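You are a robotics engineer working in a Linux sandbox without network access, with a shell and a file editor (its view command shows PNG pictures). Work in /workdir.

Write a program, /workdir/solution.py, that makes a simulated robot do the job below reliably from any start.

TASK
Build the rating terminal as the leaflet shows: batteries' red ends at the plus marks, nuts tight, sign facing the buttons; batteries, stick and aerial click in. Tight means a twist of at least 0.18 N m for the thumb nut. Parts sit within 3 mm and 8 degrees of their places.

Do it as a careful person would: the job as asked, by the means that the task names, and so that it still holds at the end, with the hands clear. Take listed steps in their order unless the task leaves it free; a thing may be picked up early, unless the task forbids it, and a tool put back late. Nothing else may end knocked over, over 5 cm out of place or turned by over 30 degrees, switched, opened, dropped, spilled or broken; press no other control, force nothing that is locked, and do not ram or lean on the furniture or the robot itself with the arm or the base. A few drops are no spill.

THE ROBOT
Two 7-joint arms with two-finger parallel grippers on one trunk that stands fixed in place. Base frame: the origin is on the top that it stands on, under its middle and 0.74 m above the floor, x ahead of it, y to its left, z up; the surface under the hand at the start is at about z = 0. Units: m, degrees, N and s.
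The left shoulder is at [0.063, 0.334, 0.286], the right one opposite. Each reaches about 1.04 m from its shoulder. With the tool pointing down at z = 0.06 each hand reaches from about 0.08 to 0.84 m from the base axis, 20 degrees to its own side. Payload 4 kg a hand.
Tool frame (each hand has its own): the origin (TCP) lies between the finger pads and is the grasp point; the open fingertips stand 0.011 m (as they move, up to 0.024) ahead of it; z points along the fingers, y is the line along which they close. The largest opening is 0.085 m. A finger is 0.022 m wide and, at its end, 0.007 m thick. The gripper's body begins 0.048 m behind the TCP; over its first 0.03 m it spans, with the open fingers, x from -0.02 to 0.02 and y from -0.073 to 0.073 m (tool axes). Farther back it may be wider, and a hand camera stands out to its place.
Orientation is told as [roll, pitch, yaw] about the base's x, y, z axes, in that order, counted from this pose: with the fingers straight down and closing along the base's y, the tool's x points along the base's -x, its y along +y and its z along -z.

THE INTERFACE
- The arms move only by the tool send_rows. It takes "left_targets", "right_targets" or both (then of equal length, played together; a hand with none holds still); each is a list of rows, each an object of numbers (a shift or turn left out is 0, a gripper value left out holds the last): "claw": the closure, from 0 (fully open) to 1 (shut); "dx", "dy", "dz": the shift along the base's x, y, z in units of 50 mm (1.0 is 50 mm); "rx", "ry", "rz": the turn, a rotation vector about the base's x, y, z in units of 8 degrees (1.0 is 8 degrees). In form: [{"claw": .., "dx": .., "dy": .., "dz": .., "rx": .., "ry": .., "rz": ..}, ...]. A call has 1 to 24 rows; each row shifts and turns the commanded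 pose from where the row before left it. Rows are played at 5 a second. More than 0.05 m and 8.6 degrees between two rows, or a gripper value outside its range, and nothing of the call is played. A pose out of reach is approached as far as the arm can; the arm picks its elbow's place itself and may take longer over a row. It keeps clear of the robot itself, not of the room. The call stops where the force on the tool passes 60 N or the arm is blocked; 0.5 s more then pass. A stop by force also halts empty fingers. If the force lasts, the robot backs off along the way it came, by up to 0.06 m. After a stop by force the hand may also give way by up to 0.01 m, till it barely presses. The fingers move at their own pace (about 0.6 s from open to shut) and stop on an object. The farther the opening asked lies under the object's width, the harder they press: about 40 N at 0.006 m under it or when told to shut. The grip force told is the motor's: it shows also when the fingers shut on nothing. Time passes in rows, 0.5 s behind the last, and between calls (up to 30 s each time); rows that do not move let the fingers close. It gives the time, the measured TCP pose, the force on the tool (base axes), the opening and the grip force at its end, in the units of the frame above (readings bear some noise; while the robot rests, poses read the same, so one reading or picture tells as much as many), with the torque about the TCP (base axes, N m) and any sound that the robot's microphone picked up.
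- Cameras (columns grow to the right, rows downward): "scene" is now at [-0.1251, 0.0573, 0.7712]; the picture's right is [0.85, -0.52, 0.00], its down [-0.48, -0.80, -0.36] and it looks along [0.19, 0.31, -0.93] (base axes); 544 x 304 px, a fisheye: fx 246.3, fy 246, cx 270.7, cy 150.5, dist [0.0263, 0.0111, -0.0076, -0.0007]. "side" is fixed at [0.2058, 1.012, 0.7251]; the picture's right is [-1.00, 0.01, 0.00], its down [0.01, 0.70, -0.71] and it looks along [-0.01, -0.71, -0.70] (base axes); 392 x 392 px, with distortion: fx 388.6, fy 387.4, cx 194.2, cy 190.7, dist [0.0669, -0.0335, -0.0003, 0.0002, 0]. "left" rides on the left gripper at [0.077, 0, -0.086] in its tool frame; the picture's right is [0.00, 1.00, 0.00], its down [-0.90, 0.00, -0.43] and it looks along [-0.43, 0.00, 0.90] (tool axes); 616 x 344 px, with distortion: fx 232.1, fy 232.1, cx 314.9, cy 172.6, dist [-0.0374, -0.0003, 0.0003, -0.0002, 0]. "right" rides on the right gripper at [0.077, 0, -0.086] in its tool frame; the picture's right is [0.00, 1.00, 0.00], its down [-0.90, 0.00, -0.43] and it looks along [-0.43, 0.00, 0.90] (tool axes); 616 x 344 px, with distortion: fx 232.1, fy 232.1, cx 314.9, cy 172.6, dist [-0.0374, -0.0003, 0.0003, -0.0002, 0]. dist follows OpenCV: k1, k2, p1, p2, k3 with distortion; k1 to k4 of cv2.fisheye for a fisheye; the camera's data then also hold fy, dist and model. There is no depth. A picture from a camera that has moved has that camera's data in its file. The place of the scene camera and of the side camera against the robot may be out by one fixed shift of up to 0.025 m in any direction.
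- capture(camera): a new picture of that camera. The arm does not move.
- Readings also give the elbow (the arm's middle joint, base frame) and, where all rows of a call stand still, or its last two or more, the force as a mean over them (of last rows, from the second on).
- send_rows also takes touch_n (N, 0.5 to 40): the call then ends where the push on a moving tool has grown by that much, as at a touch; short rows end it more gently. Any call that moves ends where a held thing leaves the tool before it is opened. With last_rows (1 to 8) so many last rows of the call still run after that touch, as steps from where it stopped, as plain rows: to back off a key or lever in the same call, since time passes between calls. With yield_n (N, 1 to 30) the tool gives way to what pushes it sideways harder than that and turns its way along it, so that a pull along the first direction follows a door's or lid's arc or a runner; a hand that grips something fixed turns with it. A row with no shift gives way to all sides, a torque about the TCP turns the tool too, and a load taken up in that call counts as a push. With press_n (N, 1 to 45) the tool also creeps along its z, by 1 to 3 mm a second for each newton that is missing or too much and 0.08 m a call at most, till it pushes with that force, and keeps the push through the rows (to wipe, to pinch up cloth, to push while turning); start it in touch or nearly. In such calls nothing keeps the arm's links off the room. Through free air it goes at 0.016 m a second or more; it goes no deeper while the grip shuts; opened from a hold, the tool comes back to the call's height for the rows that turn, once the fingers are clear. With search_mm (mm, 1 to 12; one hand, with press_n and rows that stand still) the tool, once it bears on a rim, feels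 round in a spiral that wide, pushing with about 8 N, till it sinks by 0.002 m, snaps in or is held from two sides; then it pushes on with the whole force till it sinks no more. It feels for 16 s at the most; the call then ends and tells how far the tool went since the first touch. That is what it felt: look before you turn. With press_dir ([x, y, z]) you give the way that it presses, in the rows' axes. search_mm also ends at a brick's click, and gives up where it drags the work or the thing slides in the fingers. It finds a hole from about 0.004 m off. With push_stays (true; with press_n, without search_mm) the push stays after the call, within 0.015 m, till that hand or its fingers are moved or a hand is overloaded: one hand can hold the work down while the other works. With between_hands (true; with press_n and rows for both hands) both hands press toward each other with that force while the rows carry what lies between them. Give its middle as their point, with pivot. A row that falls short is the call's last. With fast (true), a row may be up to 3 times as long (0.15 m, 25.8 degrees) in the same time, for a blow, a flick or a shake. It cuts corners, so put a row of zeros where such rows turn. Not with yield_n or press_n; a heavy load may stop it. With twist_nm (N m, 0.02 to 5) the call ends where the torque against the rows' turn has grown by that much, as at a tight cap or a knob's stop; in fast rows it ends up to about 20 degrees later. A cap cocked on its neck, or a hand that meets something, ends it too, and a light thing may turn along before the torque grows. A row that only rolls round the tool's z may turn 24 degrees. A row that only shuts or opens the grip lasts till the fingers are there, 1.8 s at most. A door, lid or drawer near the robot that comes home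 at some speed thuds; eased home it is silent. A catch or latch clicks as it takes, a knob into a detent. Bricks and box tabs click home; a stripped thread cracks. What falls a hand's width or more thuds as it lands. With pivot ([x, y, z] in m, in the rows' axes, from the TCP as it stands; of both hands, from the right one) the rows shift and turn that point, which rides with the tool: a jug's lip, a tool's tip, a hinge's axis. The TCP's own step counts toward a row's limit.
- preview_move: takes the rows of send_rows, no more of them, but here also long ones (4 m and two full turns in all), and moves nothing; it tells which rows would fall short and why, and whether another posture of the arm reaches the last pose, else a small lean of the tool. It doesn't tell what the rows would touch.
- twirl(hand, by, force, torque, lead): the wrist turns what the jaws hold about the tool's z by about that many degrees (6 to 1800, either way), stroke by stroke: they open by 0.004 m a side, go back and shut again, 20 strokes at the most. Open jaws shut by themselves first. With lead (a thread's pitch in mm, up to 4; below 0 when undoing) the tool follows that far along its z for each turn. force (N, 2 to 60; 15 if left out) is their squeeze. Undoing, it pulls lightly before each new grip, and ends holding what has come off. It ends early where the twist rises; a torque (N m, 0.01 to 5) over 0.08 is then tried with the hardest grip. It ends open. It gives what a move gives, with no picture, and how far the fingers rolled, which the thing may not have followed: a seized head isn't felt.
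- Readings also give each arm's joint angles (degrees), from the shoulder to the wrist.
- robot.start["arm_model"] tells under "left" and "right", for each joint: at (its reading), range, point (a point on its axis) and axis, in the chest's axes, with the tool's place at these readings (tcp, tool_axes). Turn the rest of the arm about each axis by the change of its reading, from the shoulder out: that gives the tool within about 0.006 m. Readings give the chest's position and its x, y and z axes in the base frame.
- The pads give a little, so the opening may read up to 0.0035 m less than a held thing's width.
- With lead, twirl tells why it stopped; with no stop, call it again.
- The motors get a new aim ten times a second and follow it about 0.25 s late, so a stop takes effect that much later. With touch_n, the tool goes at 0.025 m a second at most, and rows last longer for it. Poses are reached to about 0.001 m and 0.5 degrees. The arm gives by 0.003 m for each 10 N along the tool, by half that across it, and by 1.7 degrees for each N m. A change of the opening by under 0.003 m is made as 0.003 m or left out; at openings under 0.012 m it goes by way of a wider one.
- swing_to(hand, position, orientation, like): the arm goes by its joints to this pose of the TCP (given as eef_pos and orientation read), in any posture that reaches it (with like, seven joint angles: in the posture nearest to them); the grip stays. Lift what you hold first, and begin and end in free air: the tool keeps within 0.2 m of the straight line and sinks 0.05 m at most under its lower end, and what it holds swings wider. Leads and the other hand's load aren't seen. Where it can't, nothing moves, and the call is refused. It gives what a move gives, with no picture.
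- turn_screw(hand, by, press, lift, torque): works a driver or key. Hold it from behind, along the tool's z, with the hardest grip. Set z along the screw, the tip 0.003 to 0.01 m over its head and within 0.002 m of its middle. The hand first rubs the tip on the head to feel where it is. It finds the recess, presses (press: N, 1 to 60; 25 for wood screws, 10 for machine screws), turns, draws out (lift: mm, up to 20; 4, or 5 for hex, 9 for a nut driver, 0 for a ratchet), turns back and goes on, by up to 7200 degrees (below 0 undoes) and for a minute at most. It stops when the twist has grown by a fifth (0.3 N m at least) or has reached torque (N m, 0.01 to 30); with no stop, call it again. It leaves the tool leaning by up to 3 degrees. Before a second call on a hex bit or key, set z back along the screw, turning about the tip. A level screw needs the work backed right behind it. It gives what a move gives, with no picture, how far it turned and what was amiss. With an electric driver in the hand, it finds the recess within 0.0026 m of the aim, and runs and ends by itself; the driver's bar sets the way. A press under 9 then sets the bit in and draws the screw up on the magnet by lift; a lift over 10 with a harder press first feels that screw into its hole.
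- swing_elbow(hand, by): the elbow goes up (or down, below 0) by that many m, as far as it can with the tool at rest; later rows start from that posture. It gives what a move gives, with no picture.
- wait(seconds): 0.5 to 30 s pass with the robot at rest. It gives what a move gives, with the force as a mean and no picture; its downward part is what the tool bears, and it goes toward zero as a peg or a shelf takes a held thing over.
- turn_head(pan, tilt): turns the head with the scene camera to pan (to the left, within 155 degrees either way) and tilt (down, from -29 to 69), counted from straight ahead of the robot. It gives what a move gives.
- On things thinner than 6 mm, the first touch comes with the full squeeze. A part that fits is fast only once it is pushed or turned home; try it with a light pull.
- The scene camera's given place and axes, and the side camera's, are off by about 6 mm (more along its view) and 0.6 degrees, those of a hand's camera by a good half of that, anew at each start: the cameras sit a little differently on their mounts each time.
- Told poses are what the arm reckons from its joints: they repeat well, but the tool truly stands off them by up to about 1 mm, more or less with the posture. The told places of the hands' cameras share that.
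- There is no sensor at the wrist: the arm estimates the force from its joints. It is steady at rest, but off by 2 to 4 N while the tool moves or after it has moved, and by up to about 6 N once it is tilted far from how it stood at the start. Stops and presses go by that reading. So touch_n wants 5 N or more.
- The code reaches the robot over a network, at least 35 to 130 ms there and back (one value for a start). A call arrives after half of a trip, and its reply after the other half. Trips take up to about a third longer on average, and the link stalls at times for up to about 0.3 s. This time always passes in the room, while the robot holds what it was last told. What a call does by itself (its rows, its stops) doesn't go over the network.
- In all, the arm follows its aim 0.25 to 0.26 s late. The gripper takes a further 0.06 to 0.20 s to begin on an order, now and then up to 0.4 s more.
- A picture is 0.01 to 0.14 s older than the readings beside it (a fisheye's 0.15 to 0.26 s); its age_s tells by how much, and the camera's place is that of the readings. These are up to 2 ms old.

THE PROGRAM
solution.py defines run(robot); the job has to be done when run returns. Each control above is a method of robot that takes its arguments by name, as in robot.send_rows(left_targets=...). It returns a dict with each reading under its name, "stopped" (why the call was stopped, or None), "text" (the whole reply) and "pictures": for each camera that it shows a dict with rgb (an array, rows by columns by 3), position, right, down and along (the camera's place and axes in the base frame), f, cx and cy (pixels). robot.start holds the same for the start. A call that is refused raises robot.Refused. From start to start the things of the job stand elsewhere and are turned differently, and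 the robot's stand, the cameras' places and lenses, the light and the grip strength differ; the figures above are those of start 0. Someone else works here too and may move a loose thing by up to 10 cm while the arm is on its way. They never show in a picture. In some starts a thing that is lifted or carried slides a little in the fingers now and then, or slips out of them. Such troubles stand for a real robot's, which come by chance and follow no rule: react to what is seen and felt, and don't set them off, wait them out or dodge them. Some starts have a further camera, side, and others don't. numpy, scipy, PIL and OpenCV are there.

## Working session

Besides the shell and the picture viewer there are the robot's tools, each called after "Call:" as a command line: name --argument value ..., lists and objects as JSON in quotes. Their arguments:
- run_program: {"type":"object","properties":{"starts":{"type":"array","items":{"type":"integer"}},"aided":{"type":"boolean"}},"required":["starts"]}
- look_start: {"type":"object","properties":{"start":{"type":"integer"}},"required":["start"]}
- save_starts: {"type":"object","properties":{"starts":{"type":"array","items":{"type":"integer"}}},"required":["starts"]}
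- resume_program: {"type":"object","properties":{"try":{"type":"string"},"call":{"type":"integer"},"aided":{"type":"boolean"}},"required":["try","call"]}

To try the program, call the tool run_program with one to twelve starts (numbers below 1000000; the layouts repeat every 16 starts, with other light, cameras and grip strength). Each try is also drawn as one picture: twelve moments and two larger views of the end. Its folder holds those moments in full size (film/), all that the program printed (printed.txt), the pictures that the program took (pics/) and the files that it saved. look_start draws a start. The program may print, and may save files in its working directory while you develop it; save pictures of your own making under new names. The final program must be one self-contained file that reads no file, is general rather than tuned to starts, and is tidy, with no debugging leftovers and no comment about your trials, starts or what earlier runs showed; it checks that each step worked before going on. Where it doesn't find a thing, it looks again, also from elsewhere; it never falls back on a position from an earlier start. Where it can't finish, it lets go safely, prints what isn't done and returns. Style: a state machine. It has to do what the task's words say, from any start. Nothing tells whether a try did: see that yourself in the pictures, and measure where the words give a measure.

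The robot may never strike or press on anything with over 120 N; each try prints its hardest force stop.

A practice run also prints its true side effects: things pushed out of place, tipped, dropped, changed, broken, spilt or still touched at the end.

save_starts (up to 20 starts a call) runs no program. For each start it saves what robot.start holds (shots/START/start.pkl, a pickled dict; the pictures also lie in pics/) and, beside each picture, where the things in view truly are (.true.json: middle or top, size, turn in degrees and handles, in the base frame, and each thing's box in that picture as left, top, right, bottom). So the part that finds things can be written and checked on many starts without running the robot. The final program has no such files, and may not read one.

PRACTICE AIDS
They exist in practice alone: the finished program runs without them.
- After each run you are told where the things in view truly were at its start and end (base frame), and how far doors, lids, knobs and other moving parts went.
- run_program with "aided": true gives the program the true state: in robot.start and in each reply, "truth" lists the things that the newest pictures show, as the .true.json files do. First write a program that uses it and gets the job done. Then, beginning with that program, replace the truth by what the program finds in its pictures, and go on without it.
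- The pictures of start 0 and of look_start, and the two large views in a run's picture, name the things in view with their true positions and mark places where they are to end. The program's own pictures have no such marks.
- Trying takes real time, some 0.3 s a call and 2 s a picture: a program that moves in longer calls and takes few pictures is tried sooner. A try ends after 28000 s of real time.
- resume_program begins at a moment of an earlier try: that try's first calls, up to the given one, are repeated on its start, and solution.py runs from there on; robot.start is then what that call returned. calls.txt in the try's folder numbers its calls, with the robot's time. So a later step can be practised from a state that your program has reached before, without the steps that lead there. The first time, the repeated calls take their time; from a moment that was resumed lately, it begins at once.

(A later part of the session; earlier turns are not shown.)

```bash
cd /workdir; cat src/40_job.py
```

```text
# --------------------------------------------------------------------------- the job

FAR_END = 0.69  # a wall may stand this far ahead of the robot
PATIENCE = 14  # setbacks allowed for one part
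DETOUR = 7.0  # what putting a part down on the way costs, in the measure of a grasp's cost
ASKEW = slack((1.2, 0.4, 2), (1, 2, 2))  # how far a part may sit from where the fingers took it
TURNED = slack((3, 0.6, 3), (4, 12, 4))  # and how far, if it has turned in them
SETTLED = slack((2, 2, 2), (2, 2, 3))
THREAD_TURNS, THREAD_PITCH, TIGHT = 6, 1.0, 0.18  # turns, mm a turn, N m


class Job:
    """The state machine: each state is a method that does one step and gives the next state."""

    def __init__(self, robot):
        self.robot = robot
        readings = dict(robot.start)
        self.left, self.right = self.arms = [Arm(robot, readings, side) for side in ("left", "right")]
        self.left.other, self.right.other = self.right, self.left
        self.case, self.tray = Thing("case", CASE_FINDER), Thing("tray", TRAY_FINDER)
        self.parts = parts_list(self.case)
        self.board, self.plate = (thing for thing in self.parts if isinstance(thing.finder, Flat))
        self.things = [self.tray, self.case] + self.parts
        self.table = np.ones(GRID.shape[:2], bool)
        self.right_end = min(-0.39, self.right.pose[1, 3] - 0.085, self.right.read("elbow")[1] - 0.06)
        self.set_parking()
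        self.leaflet, self.rest = None, []
        self.views, self.arm, self.failed = [], self.right, None
        self.part = self.move = self.goal = self.held = None
        self.misfits = 0

    # ---- what is where

    @property
    def furniture(self):
        walls = [(WALL, shift(0, self.right_end, 0)), (WALL, level(FAR_END, 0, 0, 90))]
        return [(TRUNK, np.eye(4))] + walls + ([] if self.leaflet is None else [(LEAFLET, self.leaflet)])

    def bodies(self, *without):
        return self.furniture + [(thing.shape, thing.pose) for thing in self.things if thing.pose is not None and thing not in without]

    def seat(self, thing):
        return self.case.pose @ thing.seat

    def set_case(self, pose):
        self.case.pose = level(*pose[:2, 3], 0, yaw_of(pose))
        for thing in self.parts:
            if thing.fitted:
                thing.pose = self.seat(thing)

    def see_table(self):
        """Moves the wall on the right back as far as the latest views show the table."""
        right_end, left_end = table_ends(Evidence(self.views, self.furniture[:1]))
        self.right_end = min(self.right_end, right_end)
        self.set_parking()
        self.table = (GRID[..., 1] > self.right_end + 0.01) & (GRID[..., 1] < left_end - 0.01) & (GRID[..., 0] > 0)

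    def on_seat(self, thing):
        """Whether a part that is not yet fitted stands in or on its seat."""
        offset = thing.centre - carry(self.seat(thing), thing.shape.middle)
        return length(offset[:2]) < 4 * MM and offset[2] < thing.kind.depth + 2 * MM

    def unfastened(self):
        """The small parts that only rest in their seats and have not been inspected since they were fitted."""
        return [thing for thing in self.parts if thing.fitted and isinstance(thing.finder, Small)
                and not (thing.inspected or thing.kind.clicks or thing.kind.screws)]

    def accept(self, thing):
        thing.fitted, thing.inspected, thing.pose, self.failed = True, False, self.seat(thing), None
        return self.choose

    def look(self):
        view = self.arm.look()
        view.side, view.in_the_way = self.arm.side, self.arm.other.bodies
        return view

    def search(self, thing, where):
        """Looks for a thing in the latest views: at its place in the tray, if it has one, and then anywhere."""
        if not self.views:
            return None
        evidence = Evidence(self.views, self.bodies(thing))
        if thing.home is not None and self.tray.pose is not None:
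            home = self.tray.pose @ thing.home
            pose, merit = thing.finder.confirm(evidence.around(carry(home, thing.shape.middle)), [(home, 1)])
            if merit > 0.35:
                return pose
        return thing.finder.find(evidence, where)

    def find_large(self, *things):
        """Looks for the things afresh, one after the other."""
        for thing in things:
            thing.pose = None
        for thing in things:
            thing.pose = self.search(thing, self.table)

    def relocate(self, thing):
        """Finds a loose part again in the latest views, where it was or near there."""
        thing.last_seen = thing.centre
        thing.pose = thing.finder.near(Evidence(self.views, self.bodies(thing)), thing.pose)
        if thing.pose is None:
            thing.pose = self.search(thing, self.table & (lengths(GRID[..., :2] - thing.last_seen[:2]) < 0.14 + thing.shape.reach))

    def spare_room(self, pose):
        """How much room a hand has to spare for turning the present nut, with the case at this pose."""
        stud = shift(*(pose @ self.part.seat)[:2, 3], 0)
        spans = np.array([arm.postures([pointing(stud[:3, 3] + z * EZ, 0) for z in (0.068, 0.068 + HOVER)])[0] for arm in self.arms])
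        reach = np.minimum(spans - 0.245, 0.722 - spans).min(1).max()
        return reach if reach < 0 else clearance([stud], TURNING_HAND, self.furniture, reach)

    def holding(self):
        width = self.move.hold.width
        return width - 2.4 * MM < self.arm.width < width + 7 * MM

    def see_held(self, view, leeway, close=False):
        """Measures how the part sits in the fingers. Close over its seat, whose edges mislead, it only follows small shifts."""
        if not self.holding():
            raise Setback(f"the {self.part.name} is not in the hand")
        pinch = view.tool @ shift(0, 0, fingertip(self.arm.width) - 6 * MM)
        shape, others, expected = self.part.shape, self.bodies(self.part), view.tool @ self.held
        if close:
            pose, quality = fit([view], shape, expected, others, leeway / 2, (3, 3, 2, 2, 1.5), pinch)
        else:
            pose, quality = refit([view], shape, expected, others, leeway, pinch)
        if quality < 0.65 and not close:
            evidence = Evidence([view], others)
            slid = max((moved(expected, -drop * MM * EZ) for drop in range(0, 45, 4)), key=lambda T: evidence.cover(shape, T)[1])
            for start in [expected] + [slid] * (apart(slid, expected)[0] > 5 * MM):
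                other, better = refit([view], shape, start, others, TURNED, pinch)
                if better > max(quality + 0.15, 0.7) and evidence.cover(shape, other)[1] >= evidence.cover(shape, pose)[1]:
                    pose, quality = other, better
        if quality > 0.45:
            self.held = inverse(view.tool) @ pose

    def in_place(self, thing):
        """Whether the latest views show a part at its seat. The face plate hides the case, so it is given more leeway."""
        seat, leeway, others = self.seat(thing), 6 * MM, self.bodies(thing)
        if thing is not self.plate:
            seat, leeway = self.see_case(self.views, thing.guide, self.bodies(thing.guide)) @ thing.seat, 2.8 * MM
        pose, quality = refit(self.views, thing.shape, seat, others, SETTLED)
        if isinstance(thing.finder, Small):
            quality += 0.1 + 0.25 * max(Evidence([view], others).cover(thing.shape, pose)[0] for view in self.views)
        if isinstance(thing.finder, Marked):
            pose = thing.finder.righted(Evidence(self.views, others), pose)
        meant = carry(seat, thing.shape.corners)
        misses = (carry(pose, thing.shape.corners) - meant)[meant[:, 2] < meant[:, 2].min() + 0.025]
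        near = lengths(misses[:, :2]).max() < leeway and np.abs(misses[:, 2]).max() < 2.8 * MM and apart(pose, seat)[1] < 7
        return near and quality > 0.58

    def checked(self, thing):
        """Whether the latest views, or else closer ones, show a part at its seat."""
        if self.views and self.in_place(thing):
            return True
        self.look_over(thing.centre, 0.13)
        return bool(self.views) and self.in_place(thing)

    def see_case(self, views, guide, others):
        """Measures where the case is, by the guide; gives its pose as these views have it."""
        shape = CLOSE_CASE if guide is self.case else guide.shape
        pose, quality = refit(views, shape, guide.pose, others, slack((3, 3, 0.5), (0.2, 0.2, 1.5)))
        if quality < 0.4:
            self.case.last_seen = self.case.centre
            raise Setback("the case is not where it was")
        pose = pose if guide is self.case else pose @ inverse(guide.seat)
        self.set_case(pose)
        return pose

    # ---- moving about

    def set_parking(self):
        self.left.parking = pointing((0.24, 0.66, 0.33), 240)
        self.right.parking = pointing((0.46, max(-0.36, self.right_end + 0.26), 0.33), 190)

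    def park(self, arm):
        self.arm = arm
        if apart(arm.aim, arm.parking)[0] > 0.02:
            self.go(arm.parking)

    def use(self, arm):
        """Makes an arm the one at work, and takes the other out of its way."""
        self.park(arm.other)
        self.arm = arm

    def go(self, goal, onward=()):
        """Takes the hand to the goal with what it holds."""
        load, carried = np.zeros((0, 4)), []
        if self.held is not None:
            load, carried = self.part.shape.balls(12 * MM), [self.part]
            load[:, :3] = carry(self.held, load[:, :3])
        arm, bodies = self.arm, self.bodies(*carried) + self.arm.other.bodies
        try:
            arm.travel(goal, bodies, load, onward)
        except NoWay:
            if np.abs(arm.read("joint angles"))[[2, 4]].max() < 60:
                raise
            arm.untangle(arm.parking)
            arm.travel(goal, bodies, load, onward)

    def go_to_any(self, poses):
        """Takes the hand to the first of the poses that it reaches with ease; tells whether there was one."""
        strains, balls = self.arm.strain(poses), hand_balls(round(self.arm.width, 3))
        easiest = (poses[k] for k in np.argsort(strains.round(1), kind="stable") if strains[k] < np.inf)
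        for pose in itertools.islice((pose for pose in easiest if clearance([pose], balls, self.bodies(), 0.02) >= 0.02), 4):
            with contextlib.suppress(NoWay):
                self.go(pose)
                return True
        return False

    def view_from(self, point, far, bearing):
        """A picture of a point, with the hand about that far from it and turned by about bearing from the arm's line."""
        away = unit((point - self.arm.shoulder) * (1, 1, 0))
        yaw = np.degrees(np.arctan2(away[1], away[0])) + 180 + bearing
        poses = [moved(pointing(point, yaw + turned, pitch) @ shift(0.02, 0, -far - more), out * away)
                 for turned in (0, 30, -30) for more in (0, 0.04) for pitch in (0, -15, 15) for out in (0, -0.05, 0.05, -0.1, 0.1)]
        return [self.look()] if self.go_to_any(poses) else []

    def look_over(self, point, far):
        """Two pictures of a point from different sides."""
        if self.held is None:
            poses = [pointing(point + far * EZ, yaw) for yaw in range(0, 360, 45)]
            self.use(min(self.arms, key=lambda arm: min(arm.strain(poses).min(), 9) + 0.5 * (arm is not self.arm)))
        twist = np.random.uniform(-30, 30)
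        self.views = [view for bearing in (-45, 45) for view in self.view_from(point, far, bearing + twist)]
        for view in self.views:
            view.in_the_way = view.in_the_way + ([] if self.held is None else [(self.part.shape, view.tool @ self.held)])

    def look_everywhere(self, stray):
        """Pictures of the whole table from both hands; the places they are taken from stray by up to that much."""
        self.views = []
        for arm, places in ((self.right, [(0.33, 0.06), (0.2, -0.02), (0.33, -0.12), (0.33, -0.34)]),
                            (self.left, [(0.33, 0.66), (0.33, 0.45), (0.33, 0.24), (0.18, 0.16)])):
            self.use(arm)
            arm.grip(FULL_OPENING)
            for place in places:
                if arm is self.right and self.part is None:
                    self.see_table()
                x, y = np.array(place) + np.random.uniform(-stray, stray, 2)
                spot, yaw = (x, max(y, self.right_end + 0.26), 0.3), 180 + np.random.uniform(-stray, stray) * 700
                if self.go_to_any([pointing(spot, yaw, pitch) for pitch in (12, 0, 25)][:3 if stray else 1]):
                    self.views.append(self.look())

    def placing(self, height):
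        """The tool's pose that has the held part that high above its goal."""
        return moved(self.goal @ self.move.place.spin @ inverse(self.held), height * EZ)

    def short(self):
        """How far the held part stands above its goal."""
        return self.arm.pose[2, 3] - self.placing(0)[2, 3]

    def plan(self):
        """The part's next move: to its seat, or to a place from where that is easier, at once or by tipping it over."""
        thing = self.part
        bodies, whim = self.bodies(thing), 0.7 * thing.tries
        kind, arms, source = thing.kind, self.arms, None
        if self.held is None:
            source = Grasps(kind, thing.pose, arms, bodies, whim, self.on_seat(thing))
        else:
            hold = self.move.hold._replace(tool=inverse(self.held), cost=0)
            kind, arms = dataclasses.replace(kind, holds=[hold], in_hand=True), [self.arm]
        move = best_move(source, Grasps(kind, self.seat(thing), arms, bodies, whim, True)) if self.misfits < 3 else None
        limit = np.inf if move is None else move.cost - DETOUR
        places = list(resting_places(thing.shape, kind.rests, bodies + self.rest, self.table, thing.centre)) if limit > 1 else []
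        target = Grasps(thing.kind, self.seat(thing), self.arms, bodies, whim, True)
        tipped = (Grasps(thing.kind, pose, self.arms, bodies, whim) for pose in places if abs(pose[2, :3] @ thing.pose[2, :3]) < 0.7)
        goals = [(DETOUR + last.cost, stage) for stage in tipped if (last := best_move(stage, target, limit - DETOUR))]
        goals = [(0, target)] + sorted(goals, key=lambda goal: goal[0])[:24]
        for pose in places:
            first = best_move(source, Grasps(kind, pose, arms, bodies, whim), limit)
            if first is not None:
                stage, onward = Grasps(thing.kind, pose, self.arms, bodies, whim), 120 - angle(pose[:3, 2], thing.pose[:3, 2]) / 3
                for extra, goal in goals:
                    second = best_move(stage, goal, min(onward, limit - first.cost) - extra)
                    onward = extra + second.cost if second else onward
                if first.cost + onward < limit:
                    move, limit = first, first.cost + onward
        if move is None and self.held is not None:
            places = resting_places(thing.shape, all_ways(frame(thing.pose[:3, :3])), bodies + self.rest, self.table, thing.centre)
< truncated lines 279-367 >
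...               thing.last_seen = carry(self.tray.pose @ thing.home, thing.shape.middle)
        return self.choose

    # ---- the states: one part after the other

    def choose(self):
        self.part = next((thing for thing in self.parts if not thing.fitted), None)
        self.misfits = 0
        if self.part is None:
            return self.inspect if self.unfastened() else self.finish
        if self.part.tries > PATIENCE:
            return self.finish
        if self.part.kind.screws and self.spare_room(self.case.pose) < min(4 + 2 * self.part.tries, 10) * MM:
            return self.drag_case
        if self.part is self.plate and self.unfastened():
            return self.inspect
        return self.seek if self.part.pose is None else self.approach

    def drag_case(self):
        """Drags the case by the block on its face plate to where a hand can stand upright over the next stud."""
        plate, (arm, hold, grasp, _, goal, _) = self.plate, self.plan_drag()
        self.part.tries += 1
        self.use(arm)
        arm.grip(grasp.opening)
        self.go(backed(grasp.tool, HOVER), [grasp.tool, goal @ hold.tool])
        self.see_case([self.look()], plate, self.bodies(plate))
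        self.reach_for(plate.pose @ hold.tool, plate.name)
        arm.grip(0)
        arm.play([pose @ hold.tool for pose in between(plate.pose, goal, 5 * MM, 2)], touch_n=25)
        self.set_case(arm.pose @ inverse(plate.seat @ hold.tool))
        arm.grip(grasp.opening)
        arm.line(backed(arm.aim, HOVER), 0.02)
        self.see_case([self.look()] + self.view_from(plate.centre, 0.14, 0), plate, self.bodies(plate))
        return self.choose

    def seek(self):
        """Looks for a part that is missing: by turns around where it was and all over the table, then closely at any trace."""
        thing = self.part
        thing.searches += 1
        if thing.last_seen is None or thing.searches % 2 == 0 or thing.tries % 5 == 4:
            self.look_everywhere(0.05)
            tray = self.search(self.tray, self.table)
            self.tray.pose = self.tray.pose if tray is None else tray
        elif thing.searches == 1:
            self.look_over(thing.last_seen * (1, 1, 0), 0.22)
        else:
            self.look_over((thing.last_seen + np.random.uniform(-0.06, 0.06, 3)) * (1, 1, 0), 0.14)
        thing.pose = self.search(thing, self.table)
        if thing.pose is None and self.views and isinstance(thing.finder, Small):
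            traces = list(thing.finder.spots(Evidence(self.views, self.bodies()), self.table))
            if traces:
                self.look_over(traces[(thing.searches - 1) // 2 % len(traces)], 0.12)
                thing.pose = self.search(thing, self.table)
        if thing.pose is None:
            raise Setback(f"the {thing.name} was not found")
        thing.searches = 0
        return self.approach

    def approach(self):
        """Looks at the part from beside and from above its grasp, until the grasp holds good."""
        thing, self.move = self.part, self.plan()
        for _ in range(3):
            grasp, centre = self.move.pick, thing.centre
            self.use(self.move.arm)
            self.arm.grip(max(grasp.opening, 0.04))
            asides = [backed(grasp.tool, 0.1) @ shift(x, side * y, 0) for x, y in ((0, 0.08), (-0.03, 0.05)) for side in SIDES]
            self.views = [self.look() for poses in ([asides[::2], asides[1::2]] if thing.tries else [asides]) if self.go_to_any(poses)]
            self.go(backed(grasp.tool, HOVER))
            self.views.append(self.look())
            for other in self.parts:
                if other is thing or (thing.tries and not other.fitted and other.pose is not None and length(other.centre - centre) < 0.1):
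                    self.relocate(other)
            if thing.pose is None:
                raise Setback(f"the {thing.name} is no longer where it was")
            self.move = self.plan()
            if length(thing.centre - centre) < 0.02 and self.move.arm is self.arm:
                break
        if self.on_seat(thing) and angle(thing.pose[:3, 2], self.seat(thing)[:3, 2]) < 12:
            if thing.kind.clicks and not isinstance(self.failed, Stuck):
                return self.push_home
            if not (thing.kind.clicks or thing.kind.screws) and self.in_place(thing):
                return self.accept(thing)
        return self.pick

    def pick(self):
        thing, grasp = self.part, self.move.pick
        self.use(self.move.arm)
        arm = self.arm
        arm.grip(grasp.opening)
        self.reach_for(grasp.tool, thing.name)
        if carry(thing.pose, thing.shape.corners)[:, 2].max() < 6 * MM:
            arm.skim(self.move.hold.width + 4 * MM)
        if thing.kind.screws and self.on_seat(thing):
            self.unscrew()
        arm.grip(0)
        if arm.width > self.move.hold.width + 1.6 * MM:
            arm.grip(arm.width + 6 * MM)
            raise Setback(f"the fingers did not take the {thing.name} squarely")
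        self.held = inverse(self.move.hold.tool)
        self.see_held(self.look(), slack((2.5, 0.4, 0.5), (1, 1, 2)))
        arm.line(moved(arm.aim, 0.02 * EZ), 7 * MM)
        arm.line(moved(arm.aim, 0.03 * EZ))
        return self.bring

    def unscrew(self):
        for _ in range(5):
            self.arm.twirl(-900, THREAD_PITCH, 0.7)
            if self.holding():
                return
        raise Setback("the thumb nut does not come off")

    def bring(self):
        """Carries the part to just above its seat, or above a resting place."""
        view = self.look()
        self.see_held(view, ASKEW)
        self.part.pose = view.tool @ self.held
        self.move = self.plan()
        self.goal = self.move.goal
        self.go(self.placing(self.part.kind.depth + 0.025), [self.placing(0)])
        return self.align if np.allclose(self.goal, self.seat(self.part)) else self.set_down

    def set_down(self):
        self.part.tries += 1
        self.see_held(self.look(), ASKEW)
        self.arm.line(self.placing(0.03))
        if self.arm.feel(self.placing(-0.02), 2 * MM, 6):
            self.arm.press(5, 2)
        self.let_go(self.move.place.opening)
        return self.choose

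    def align(self):
        """Lines the part up with its seat, both seen in the same picture."""
        thing = self.part
        for height in (9 * MM, 3 * MM, 3 * MM):
            view = self.look()
            self.see_held(view, ASKEW, close=height < 5 * MM)
            if self.misfits >= 3:
                raise Setback(f"the {thing.name} sits badly in the hand")
            others = self.bodies(thing, thing.guide) + [(thing.shape, view.tool @ self.held)]
            self.goal = self.see_case([view], thing.guide, others) @ thing.seat
            pose = self.placing(thing.kind.depth + height)
            aside = length((pose - self.arm.aim)[:2, 3])
            self.arm.line(moved(pose, max(0, self.arm.aim[2, 3] - pose[2, 3]) * EZ))
            if self.arm.aim[2, 3] > pose[2, 3] + 0.1 * MM and self.arm.feel(pose, 4 * MM, 9):
                self.misfits += 1
                self.held = inverse(self.arm.pose) @ moved(self.arm.pose @ self.held, (thing.kind.depth - self.short()) * EZ)
                raise Setback(f"the {thing.name} hangs lower than it seemed")
            if height < 5 * MM and aside < MM:
                break
        return self.insert

    def insert(self):
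        """Lowers the part into its seat, feeling for the way in where it bears on the rim."""
        arm, thing, kind = self.arm, self.part, self.part.kind
        arm.clicked = False
        arm.feel(self.placing(-4 * MM), 1.5 * MM, 6)
        if self.short() > kind.entered - 1.5 * MM:
            arm.press(7, 3)
        rim = self.short()
        if rim > kind.entered and kind is not BATTERY_KIND:
            arm.press(10, 3, search_mm=3.5)
        if kind.clicks:
            arm.press_to_click()
        arm.ease()
        highest = np.clip(rim - 3 * MM, kind.entered, kind.entered + 3 * MM)
        click_due = kind.clicks and not self.move.hold.frail and self.misfits < 2
        if not arm.clicked and (click_due or not (2.5 if kind.screws else -5) * MM < self.short() < highest):
            self.misfits += 1
            if kind.screws:
                arm.play(between(arm.aim, moved(arm.aim @ turn(EZ, -45), 0.3 * MM * EZ)))  # in case it has caught the thread
            raise Setback(f"the {thing.name} did not go in")
        return self.tighten if kind.screws else self.release

    def push_home(self):
        """Presses a part that stands in its seat the rest of the way, with the shut fingertips on its top."""
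        thing, arm = self.part, self.arm
        seated = np.r_[thing.centre[:2], carry(self.seat(thing), thing.shape.corners)[:, 2].max() + fingertip(0)]
        if not self.go_to_any([pointing(seated + 0.04 * EZ, yaw) for yaw in range(0, 360, 30)]):
            raise NoWay(f"the top of the {thing.name} is out of reach")
        arm.grip(0)
        arm.clicked = False
        touched = arm.feel(moved(arm.aim, -0.044 * EZ), 2 * MM, 6)
        if touched:
            arm.press_to_click()
        down = touched and abs(arm.pose[2, 3] - seated[2]) < 1.5 * MM
        arm.line(moved(arm.aim, HOVER * EZ), 0.02)
        if not (arm.clicked or down):
            raise Stuck(f"the {thing.name} does not click in")
        return self.accept(thing)

    def tighten(self):
        """Runs the nut down its stud, and turns it on until it bears the twist."""
        arm, nut, width = self.arm, self.part, self.move.hold.width
        nut.pose, self.held = arm.pose @ self.held, None
        arm.grip(width + 9 * MM)
        height = self.goal[2, 3] + (THREAD_TURNS * THREAD_PITCH - 3) * MM + fingertip(width)
        arm.line(pointing((*nut.centre[:2], height), heading(arm.pose)[0]))
        turns = 0
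        for _ in range(6):
            rolled, stopped = arm.twirl(360 * np.clip(THREAD_TURNS + 0.3 - turns, 0.6, 2.5), THREAD_PITCH, 1.4 * TIGHT)
            turns += rolled / 360
            if stopped:
                break
        if not stopped or turns < THREAD_TURNS - 2 or not any(arm.wrench(5) > 1.7 * TIGHT for _ in range(8)):
            raise Setback("the thumb nut did not get tight")
        self.accept(nut)
        arm.untangle(arm.parking)
        return self.choose

    def let_go(self, opening):
        self.part.pose, self.held = self.arm.pose @ self.held, None
        self.arm.grip(opening)
        self.arm.line(backed(self.arm.aim, HOVER), 0.02)

    def release(self):
        """Lets go, and looks whether the part sits in its place."""
        thing = self.part
        self.let_go(self.move.place.opening)
        if thing.kind.clicks:
            return self.accept(thing) if self.arm.clicked else self.approach
        self.views = [self.look()]
        if not self.checked(thing):
            raise Setback(f"the {thing.name} is not in its place")
        return self.accept(thing)

    def inspect(self):
        """Looks from the front whether the parts that only rest in their seats are still there."""
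        self.look_over(carry(self.case.pose, (0, -0.06, 0.03)), 0.17)
        for thing in self.unfastened():
            thing.inspected = True
            if not self.checked(thing):
                thing.lose()
        return self.choose

    # ---- the states: setbacks and the end

    def recover(self):
        """Gets the hand clear after a setback, and takes the work up again."""
        arm, thing = self.arm, self.part
        arm.ease()
        if self.held is not None:
            arm.take(self.robot.wait(seconds=1))
            if not self.holding():
                thing.pose, thing.last_seen, self.held = None, arm.pose[:3, 3], None
                arm.grip(arm.width + 8 * MM)
        if arm.pose[2, 3] < 0.16:
            arm.play(between(arm.aim, backed(arm.aim, 0.04), 0.01))
        if isinstance(self.failed, NoWay):
            with contextlib.suppress(self.robot.Refused):
                arm.untangle(arm.parking)
        if thing is None:
            return self.survey
        if self.case.last_seen is not None:
            return self.find_case
        if self.held is None and isinstance(self.failed, NoGrasp):
            return self.draw_out
        return self.choose if self.held is None else self.bring

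    def draw_out(self):
        """Draws a part that is hemmed in out into the open, with the shut fingertips pressed on its top."""
        thing = self.part
        self.look_over(thing.centre, 0.15)
        self.relocate(thing)
        if thing.pose is None:
            return self.seek
        with contextlib.suppress(NoGrasp):
            self.plan()
            return self.approach
        for arm, tool, step in ways_out(thing.shape, thing.pose, self.arms, self.bodies(thing), thing.tries):
            self.use(arm)
            self.go(backed(tool, HOVER), [tool, moved(tool, step)])
            arm.grip(0)
            if arm.feel(moved(tool, -8 * MM * EZ), 3 * MM, 6):
                arm.play(between(arm.aim, moved(arm.aim, step), 4 * MM), press_n=7, press_dir=[0, 0, -1])
            arm.line(backed(arm.aim, HOVER))
            break
        thing.lose()
        return self.choose

    def find_case(self):
        """Looks for the case around where it was, by its face plate once that is on."""
        self.look_over(self.case.last_seen, 0.22)
        guide = self.plate if self.plate.fitted else self.case
        loose = [(thing.shape, thing.pose) for thing in self.things
                 if thing.pose is not None and not thing.fitted and thing not in (self.case, self.part)]
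        pose = guide.finder.find(Evidence(self.views, self.furniture + loose), self.table) if self.views else None
        if pose is None:
            raise Setback("the case was not found")
        self.set_case(pose)
        self.case.last_seen = None
        return self.choose if self.held is None else self.bring

    def finish(self):
        """Puts down what is still held, takes the hands clear and tells what is not done."""
        with contextlib.suppress(Setback, self.robot.Refused):
            if self.held is not None:
                self.arm.feel(moved(self.arm.aim, -self.arm.aim[2, 3] * EZ), 5 * MM, 6)
                self.let_go(self.arm.width + 8 * MM)
            for arm in (self.arm, self.arm.other):
                self.park(arm)
        undone = [thing.name for thing in self.parts if not thing.fitted]
        print(f"Not done: {', '.join(undone)} ({self.failed})." if undone else "The terminal is built.")

    def step(self, state):
        try:
            return state()
        except (Setback, self.robot.Refused) as setback:
            self.failed, thing = setback, self.part or self.case
            thing.tries += 1
            return self.recover if thing.tries <= PATIENCE else self.finish


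def run(robot):
    job = Job(robot)
    state = job.rise
    while state is not None:
        state = job.step(state)
```

```bash
cd /workdir; sed -n 276,370p src/40_job.py
```

```text
                    move, limit = first, first.cost + onward
        if move is None and self.held is not None:
            places = resting_places(thing.shape, all_ways(frame(thing.pose[:3, :3])), bodies + self.rest, self.table, thing.centre)
            move = next(filter(None, (best_move(None, Grasps(kind, moved(pose, 0.01 * EZ), arms, bodies, whim)) for pose in places)), None)
        if move is None:
            raise NoGrasp(f"no grasp takes the {thing.name} further")
        return move

    def plan_drag(self):
        """The move of the face plate that takes the case to where the present nut can be turned."""
        plate, whim = self.plate, 0.7 * self.part.tries
        others = self.bodies(self.case, *(thing for thing in self.parts if thing.fitted))
        source = Grasps(PLATE_KIND, plate.pose, self.arms, others, whim)
        for room in (0.02, 0.012):
            for goal in itertools.islice(drags(self.case.pose, others + self.rest, lambda pose: self.spare_room(pose) > room), 20):
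                move = best_move(source, Grasps(PLATE_KIND, goal @ plate.seat, self.arms, others, whim), 8)
                if move is not None:
                    return move
        raise Setback("there is no room to turn the thumb nut")

    def reach_for(self, tool, name):
        """Takes the open fingers down around a thing from above."""
        self.go(backed(tool, HOVER), [tool])
        self.arm.line(backed(tool, 0.035))
        if self.arm.feel(tool, 5 * MM, 9) and apart(self.arm.pose, tool)[0] > 2 * MM:
            raise Setback(f"the fingers met something on the way to the {name}")

    # ---- the states: getting to know the table

    def rise(self):
        for arm in self.arms:
            x, _, z = arm.pose[:3, 3]
            arm.line(moved(arm.aim, (min(0, 0.42 - x), 0, 0.34 - z)), 0.045)
        return self.survey

    def survey(self):
        """Finds the table's ends, the large things and the leaflet."""
        self.look_everywhere(0.05 * bool(self.case.tries))
        self.see_table()
        self.find_large(self.tray, self.case, self.board, self.plate)
        if self.leaflet is None:
            self.leaflet = find_leaflet(Evidence(self.views, self.bodies()), self.table)
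        if self.case.pose is None:
            raise Setback("the case was not found")
        return self.calibrate

    def calibrate(self):
        """Finds how each camera sits on its hand, from views of the case all round."""
        for arm in self.arms:
            self.use(arm)
            views = []
            for bearing, opening in ((-120, 0.085), (-40, 0.03), (40, 0.06), (120, 0.015)):
                arm.grip(opening)
                views += self.view_from(self.case.pose[:3, 3], 0.14, bearing)
            if len(views) < 2:
                raise Setback("the case could not be viewed")
            arm.mount, pose, quality = calibrate(views, CASE, self.case.pose, self.furniture)
            if quality < 0.6:
                raise Setback(f"the {arm.side} camera's place was not found")
            if arm is self.left:
                self.set_case(pose)
            arm.offset = arm.offset + self.case.pose[:3, 3] - pose[:3, 3]
            for view in self.views + views:
                if view.side == arm.side:
                    view.mount, view.offset = arm.mount, arm.offset
        self.read_marks(views)
        return self.find_parts

    def read_marks(self, views):
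        """Turns each battery's seat so that its red end lies at the bay's plus mark."""
        spots = np.array([(x, y, 0) for x in range(-3, 4) for y in range(-3, 4)]) * MM
        for battery in self.parts[:len(BAYS)]:
            redness = 0
            for side, view in itertools.product(SIDES, views):
                pixels = view.project(carry(self.case.pose, spots + (battery.seat[0, 3] + side * MARK_X * MM, MARK_Y * MM, FLOOR * MM)))
                colours = view.sample(pixels[None])[0]
                redness += side * np.clip(colours[:, 0] - colours[:, 1], 0, None) @ view.inside(pixels, 1)
            battery.seat = frame(turn(EY, np.copysign(90, redness))[:3, :3], battery.seat[:3, 3])

    def find_parts(self):
        """Finds everything else in the survey's views, now that the cameras' places are known."""
        self.find_large(self.tray, self.board, self.plate)
        for thing in (self.tray, self.board, self.plate):
            if thing.pose is None and self.case.tries < 3:
                raise Setback(f"the {thing.name} was not found")
        if self.board.pose is not None and self.plate.pose is not None:
            self.rest = [(PLATE_REST, self.board.pose @ turn(EZ, 180 * ((inverse(self.board.pose) @ self.plate.pose)[1, 3] < 0)))]
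        for thing in sorted(self.parts, key=lambda thing: (thing.home is None, "button" not in thing.name)):
            if thing.pose is None:
                thing.pose = self.search(thing, self.table)
            if thing.pose is None and thing.home is not None and self.tray.pose is not None:
                thing.last_seen = carry(self.tray.pose @ thing.home, thing.shape.middle)
        return self.choose

    # ---- the states: one part after the other
```

```bash
cd /workdir; cat src/30_arm.py
```

```text
# --------------------------------------------------------------------------- the arms

UPPER_ARM, FOREARM, WRIST = 0.4208, 0.3143, 0.3095


class Setback(Exception):
    """A move or a step did not turn out as planned."""


class NoWay(Setback):
    """An arm cannot get to where it should go."""


class NoGrasp(Setback):
    """No grasp fits around a part where it lies."""


class Stuck(Setback):
    """A part stands in its seat but does not go home."""


def pointing(position, yaw, pitch=0):
    """A tool pose that points down, turned by yaw and pitched about its closing axis."""
    return level(*position, yaw) @ frame(TOOL_DOWN) @ turn(EY, pitch)


def heading(T):
    """A tool's orientation as its yaw (degrees) and the rotation vector that tips it from upright."""
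    attitude = Rotation.from_matrix(T[:3, :3] @ TOOL_DOWN)
    yaw = np.degrees(2 * np.arctan2(*attitude.as_quat()[2:]))
    return yaw, (Rotation.from_euler("z", -yaw, degrees=True) * attitude).as_rotvec()


def between(A, B, step=0.04, degrees=8.0):
    """Poses on the straight way from A (left out) to B."""
    far, turned = apart(A, B)
    count = max(1, int(np.ceil(max(far / step, turned / degrees) - 1e-6)))
    spin = to_twist(inverse(A) @ B)[3:]
    return [moved(A @ from_twist(np.r_[0, 0, 0, spin * t]), (B[:3, 3] - A[:3, 3]) * t) for t in np.arange(1, count + 1) / count]


def row(A, B):
    step = (B[:3, 3] - A[:3, 3]) / 0.05
    spin = Rotation.from_matrix(B[:3, :3] @ A[:3, :3].T).as_rotvec(degrees=True) / 8
    return dict(zip(("dx", "dy", "dz", "rx", "ry", "rz"), np.r_[step, spin].tolist()))


def arch(start, goal, height, bulge, spin, timing):
    """A way that rises to height, crosses over with a bulge away from the robot and sinks to the goal.

    It turns by spin degrees; timing is the share of the crossing at which it does so, or None for all along.
    """
    (yaw, tipped), (_, tipped_at_goal) = heading(start), heading(goal)
    a, b = (np.r_[T[:2, 3], max(T[2, 3], height)] for T in (start, goal))
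    keys = np.array([(0, 0), (1, 1)] if timing is None else [(0, 0), (timing, 0), (timing, 1), (1, 1)], float)
    sway = np.degrees(length(tipped_at_goal - tipped))
    poses = [start]
    for first, last in zip(keys, keys[1:]):
        crossed, turned = last - first
        count = int(np.ceil(max(crossed * (length(b - a) + 2 * bulge) / 0.036, np.hypot(turned * spin, crossed * sway) / 7.6)))
        for t, u in np.linspace(first, last, count + 1):
            attitude = turn(EZ, yaw + u * spin) @ from_twist(np.r_[0, 0, 0, tipped + t * (tipped_at_goal - tipped)])
            poses.append(moved(attitude @ frame(TOOL_DOWN), a + t * (b - a) + np.sin(np.pi * t) * bulge * EX))
    way = [start]
    for pose in poses[1:] + [goal]:
        if np.abs(pose - way[-1]).max() > 1e-5:
            way += between(way[-1], pose, 0.045, 8.3)
    return way


class Linkage:
    """An arm's chain of joints. It foresees the postures that a way leads to: the arm follows with the least motion."""

    def __init__(self, model, chest):
        self.points = np.vstack([model["point"], model["tcp"]]) + chest
        self.axes, self.at, self.attitude = unit(model["axis"]), np.array(model["at"]), np.array(model["tool_axes"]).T
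        self.ends = np.minimum(np.abs(model["range"]).max(1), (180, 180, 120, 180, 120, 180, 180))

    def chain(self, postures):
        """For rows of joint angles: the places of the joints and the TCP, the tool's attitude, and the Jacobian."""
        own = Rotation.from_rotvec(((postures - self.at).T[..., None] * self.axes[:, None]).reshape(-1, 3), degrees=True)
        turns = np.array(list(itertools.accumulate(own.as_matrix().reshape(7, -1, 3, 3), np.matmul)))
        links = np.einsum("knij,kj->nki", turns, np.diff(self.points, axis=0))
        points = self.points[0] + np.pad(links.cumsum(1), ((0, 0), (1, 0), (0, 0)))
        hinges = np.einsum("knij,kj->nki", turns, self.axes)
        jacobian = np.concatenate([np.cross(hinges, points[:, -1:] - points[:, :-1]), hinges], 2).swapaxes(1, 2)
        return points, turns[-1] @ self.attitude, jacobian

    def toward(self, postures, pose):
        points, attitudes, J = self.chain(postures)
        miss = np.c_[pose[:3, 3] - points[:, -1], Rotation.from_matrix(pose[:3, :3] @ attitudes.swapaxes(1, 2)).as_rotvec()]
        motion = J.swapaxes(1, 2) @ np.linalg.solve(J @ J.swapaxes(1, 2) + 1e-5 * np.eye(6), miss[..., None])
        return postures + np.degrees(motion[..., 0])

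    def swivels(self, posture, pose, count):
        """Postures that keep the tool at its pose, in order: count small steps to either side of the given one."""
        found = collections.deque([np.array(posture)])
        for side, add in ((-1, found.appendleft), (1, found.append)):
            posture = found[-1]
            free = side * np.linalg.svd(self.chain(posture[None])[2][0])[2][-1]
            for _ in range(count):
                onward = np.linalg.svd(self.chain(posture[None])[2][0])[2][-1]
                free = onward * np.sign(onward @ free)
                posture = self.toward(posture[None] + 6 * free, pose)[0]
                add(posture)
        return np.array(found)

    def unease(self, postures, bodies):
        """For each posture: how near it is to the joints' ends or its elbow to a body (1 is too near), and how askew it is."""
        elbows = self.chain(postures)[0][:, 3]
        gaps = np.min([shape.gap(carry(inverse(T), elbows)) for shape, T in bodies], 0)
        spare = np.delete(self.ends - np.abs(postures), 3, 1).min(1)
        return np.maximum(np.maximum((0.13 - gaps) / 0.065, (30 - spare) / 28), 0), np.abs(postures[:, 2]) / 55


class Arm:
    """One arm with its gripper and hand camera. Poses are corrected by what that camera has shown."""

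    def __init__(self, robot, readings, side):
        self.robot, self.readings, self.side = robot, readings, side
        self.sign = 1 if side == "left" else -1
        self.shoulder = np.array([0.06, 0.33 * self.sign, 0.2858])
        self.linkage = Linkage(readings["arm_model"][side], readings["chest position"])
        self.mount, self.offset, self.bias = NOMINAL_MOUNT, np.zeros(3), np.zeros(3)
        self.aim = self.parking = self.pose
        self.other, self.clicked, self.barred = None, False, []

    def read(self, name):
        return self.readings[f"{self.side}_{name}"]

    @property
    def pose(self):
        attitude = Rotation.from_euler("xyz", self.read("orientation"), degrees=True).as_matrix()
        return frame(attitude @ TOOL_DOWN, self.read("eef_pos") + self.bias)

    @property
    def width(self):
        return float(np.clip(self.read("grip_width"), 0, FULL_OPENING + 0.0003))

    @property
    def force(self):
        return np.array(self.read("wrist_force"))

    @property
    def bodies(self):
        """Rough stand-ins for the hand and the elbow, as seen by the other arm."""
        hand = Shape([rod(0, 0, 100, -420, 25, UNSEEN, None)])
        return [(hand, self.pose), (Shape([rod(0, 0, 70, -70, 70, UNSEEN, None)]), frame(None, self.read("elbow")))]

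    def postures(self, poses):
        """For each pose: how far the wrist is from the shoulder, how it is bent, how the hand is rolled and the forearm twisted."""
        poses = np.asarray(poses)
        fingers = poses[:, :3, 2]
        wrist = poses[:, :3, 3] - WRIST * fingers - self.shoulder
        span = lengths(wrist)
        sag = np.arccos(np.clip((span ** 2 + FOREARM ** 2 - UPPER_ARM ** 2) / (2 * span * FOREARM), -1, 1))
        slope = (np.arcsin(wrist[:, 2] / span) - sag)[:, None]
        forearm = np.cos(slope) * unit(wrist * (1, 1, 0)) + np.sin(slope) * EZ
        hinge = np.cross(forearm, fingers)
        bend = np.arctan2(lengths(hinge), (forearm * fingers).sum(1))
        roll = np.arctan2((hinge * poses[:, :3, 0]).sum(1), -(hinge * poses[:, :3, 1]).sum(1))
        twist = np.arccos(np.clip((unit(hinge) * unit(np.cross(EZ, wrist))).sum(1), -1, 1))
        return span, np.degrees(bend), np.degrees(roll), np.degrees(twist)

    def strain(self, poses):
        """For each pose: 0 if it is reached with ease, more near the arm's limits, infinite beyond them."""
        span, bend, roll, twist = self.postures(poses)
        nearness = np.stack([(0.275 - span) / 0.03, (span - 0.69) / 0.032, (bend - 100) / 12, (20 - bend) / 17,
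                             (np.abs(roll) - 135) / 38, (twist - 45) / 45])
        return np.where(nearness.max(0) > 1, np.inf, (np.maximum(nearness, 0) ** 2).sum(0))

    def crowded(self, poses):
        """For each pose: what it costs that it is near the other hand's parking place, or like one that there was no way to."""
        gaps = np.min([lengths((poses[:, :3, 3] - back * poses[:, :3, 2] - self.other.parking[:3, 3])[:, :2]) for back in (0, WRIST)], 0)
        alike = sum((lengths((poses - T)[:, :3, 3]) < 0.09) & (np.abs(poses - T)[:, :3, :3].max((1, 2)) < 0.4) for T in self.barred)
        return np.where(gaps < 0.21, np.inf, (np.maximum(0.3 - gaps, 0) / 0.05) ** 2) + 3 * alike

    def take(self, reply):
        self.readings.update({name: value for name, value in reply.items() if name != "pictures"})
        self.clicked |= any(line.startswith("heard") and ("snap" in line or "click" in line) for line in reply["text"].splitlines())
        return reply["stopped"]

    def rows(self, poses):
        return [row(A, B) for A, B in zip([self.aim] + poses, poses)]

    def play(self, poses, **options):
        """Runs through the poses; gives the reason if the robot stopped short of the last."""
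        for first in range(0, len(poses), 24):
            part = poses[first:first + 24]
            stopped = self.take(self.robot.send_rows(**{f"{self.side}_targets": self.rows(part)}, **options))
            self.aim = self.pose if stopped or "press_n" in options else part[-1]
            if stopped:
                return stopped
        return None

    def follow(self, way):
        """Goes a way through free air, and makes up for a shortfall at its end."""
        for _ in range(3):
            stopped = self.play(way)
            far, turned = apart(self.pose, way[-1])
            if not stopped and far < 2.5 * MM and turned < 1.5:
                return
            self.aim = self.pose
            if stopped or far > 0.04 or length(self.force) > 12:
                break
            way = between(self.aim, way[-1])
        if not stopped or "blocked" in stopped:
            self.barred.append(way[-1])
        raise Setback(stopped) if stopped else NoWay(f"the {self.side} arm fell short")

    def line(self, goal, step=0.03):
        self.follow(between(self.aim, goal, step))

    def feel(self, goal, step, newtons):
        """Goes slowly toward the goal; tells whether the hand met something."""
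        return bool(self.play(between(self.aim, goal, step), touch_n=newtons))

    def skim(self, width):
        """Feels for the table, and takes the height at which the closing fingertips will touch it at that opening."""
        self.feel(moved(self.aim, -0.012 * EZ), MM, 6)
        self.line(moved(self.aim, (fingertip(self.width) - fingertip(width)) * self.aim[2, 2] * EZ))

    def press(self, newtons, rows=5, **options):
        self.play([self.aim] * rows, press_n=newtons, press_dir=[0, 0, -1], **options)

    def press_to_click(self):
        """Presses ever harder until something clicks, and eases off."""
        for newtons in (25, 36, 45):
            if not self.clicked:
                self.press(newtons)
        for _ in range(4):
            if not self.clicked and self.force[2] < 51:
                self.play([moved(self.aim, -MM * EZ)])
        self.aim = self.pose
        self.ease()

    def ease(self):
        """Takes the push off what the hand bears on."""
        for _ in range(6):
            if self.force[2] < 6:
                break
            self.play([moved(self.aim, (self.force[2] - 2) / 3 * MM * EZ)])
            self.aim = self.pose

    def grip(self, width):
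        claw = float(np.clip(1 - width / FULL_OPENING, 0, 1))
        self.take(self.robot.send_rows(**{f"{self.side}_targets": [{"claw": claw}]}))

    def twirl(self, degrees, pitch, torque):
        """Screws what is between the fingers; gives how far they rolled, and the reason if they stopped short."""
        reply = self.robot.twirl(hand=self.side, by=float(degrees), force=25, torque=torque, lead=float(np.copysign(pitch, degrees)))
        stopped = self.take(reply)
        self.aim = self.pose
        return reply["fingers rolled"], stopped

    def wrench(self, degrees):
        """Turns what is between the fingers a little; gives the twist that it bore, by what letting go takes off."""
        opening, twists = self.width, []
        if self.read("joint angles")[-1] > 130:
            self.line(self.aim @ turn(EZ, -40))
        self.grip(0)
        self.play([self.aim @ turn(EZ, degrees)])
        for width in (0, opening):
            twists.append(self.read("torque")[2])
            self.grip(width)
        return np.mean(twists) - self.read("torque")[2]

    def swing(self, goal, posture):
        orientation = Rotation.from_matrix(goal[:3, :3] @ TOOL_DOWN).as_euler("xyz", degrees=True)
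        self.take(self.robot.swing_to(hand=self.side, position=(goal[:3, 3] - self.bias).tolist(),
                                      orientation=orientation.tolist(), like=np.array(posture, float).tolist()))
        self.aim = self.pose

    def untangle(self, goal):
        """Rises and goes to the goal by the joints, which brings them back from their ends."""
        self.play(between(self.aim, moved(self.aim, max(0, 0.28 - self.aim[2, 3]) * EZ), 0.03))
        self.swing(goal, (0, 10, 0, 100, 0, 70, 0))

    def look(self):
        reply = self.robot.capture(camera=self.side)
        self.take(reply)
        view = View(reply["pictures"][self.side], self.mount, self.width, self.offset)
        self.bias = self.bias + view.tool[:3, 3] - self.pose[:3, 3]
        self.aim = moved(self.aim, 0.6 * (view.tool[:3, 3] - self.aim[:3, 3]))
        return view

    def can_follow(self, way):
        """Asks the robot whether it can go this way without meeting itself."""
        stride = int(np.ceil(len(way) / 24))
        rows = self.rows(way[::-1][::stride][::-1])
        return "every row is in reach" in self.robot.preview_move(**{f"{self.side}_targets": rows})["text"]

    def ways(self, start, goal, balls, bodies):
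        """Ways from start to goal that the arm reaches and that keep clear of the bodies: the roomy and low ones first."""
        at_ends = clearance([start, goal], balls, bodies, 0.02) - 0.002
        rooms = [0.015, 0.002] + [at_ends] * (at_ends < 0.002)
        spin = wrap(heading(goal)[0] - heading(start)[0])
        for room, height, bulge, timing in itertools.product(rooms, (0, 0.11, 0.15, 0.2, 0.27, 0.36), (0, 0.07, 0.15), (None, 0.5, 0, 1)):
            if 0 < height < min(start[2, 3], goal[2, 3]):
                continue
            for degrees in (spin, spin - np.copysign(360, spin)):
                way, least = arch(start, goal, height, bulge, degrees, timing), min(room, at_ends)
                out_of_reach = np.isinf(self.strain(way))
                strays = out_of_reach[np.argmin(out_of_reach):].any()
                if strays or np.abs(np.diff(self.postures(way)[2])).max(initial=0) > 60 or clearance(way, balls, bodies, least) < least:
                    continue
                crossing = [pose for A, B in zip(way, way[1:]) for pose in between(A, B, 0.02, 5)
                            if all(length((pose - end)[:2, 3]) > 0.02 or apart(pose, end)[1] > 12 for end in (start, goal))]
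                if not crossing or clearance(crossing, balls, bodies, room) >= room:
                    yield way[1:] or way

    def set_elbow(self, way, bodies, now=24):
        """Swivels the elbow to where it will fare best along the way; tells whether it will do there."""
        pose, furniture = self.aim, [bodies[index] for index in unseen(bodies)]
        starts = self.linkage.swivels(self.read("joint angles"), pose, now)
        courses = np.array(list(itertools.accumulate(way, self.linkage.toward, initial=starts)))
        near, askew = (values.reshape(courses.shape[:2]) for values in self.linkage.unease(courses.reshape(-1, 7), furniture))
        on_the_swivel = np.r_[np.maximum.accumulate(near[0, now::-1])[:0:-1], np.maximum.accumulate(near[0, now:])]
        effort = np.abs(np.arange(len(starts)) - now)
        costs = 3 * near.max(0) ** 2 + (3 * near ** 2 + askew ** 2).mean(0) + askew[-1] ** 2 + 0.3 * (effort > 0) + 0.02 * effort
        costs[np.maximum(on_the_swivel, near.max(0)) > max(1, near[0, now] + 0.02)] = np.inf
        best = costs.argmin()
        if np.isinf(costs[best]):
            return False
        for index in np.linspace(now, best, 1 + (effort[best] + 3) // 4)[1:]:
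            self.swing(pose, starts[round(index)])
        return True

    def travel(self, goal, bodies, load=np.zeros((0, 4)), onward=()):
        """Goes to the goal through free air, provided that it could go on from there through `onward`."""
        balls = np.concatenate([hand_balls(round(self.width, 3)), load])
        for way in itertools.islice(self.ways(self.aim, goal, balls, bodies), 0, 13, 4):
            if self.set_elbow(way + list(onward), bodies) and self.can_follow(way + list(onward)):
                self.follow(way)
                return
        self.barred.append(goal)
        raise NoWay(f"the {self.side} arm has no way there")
```

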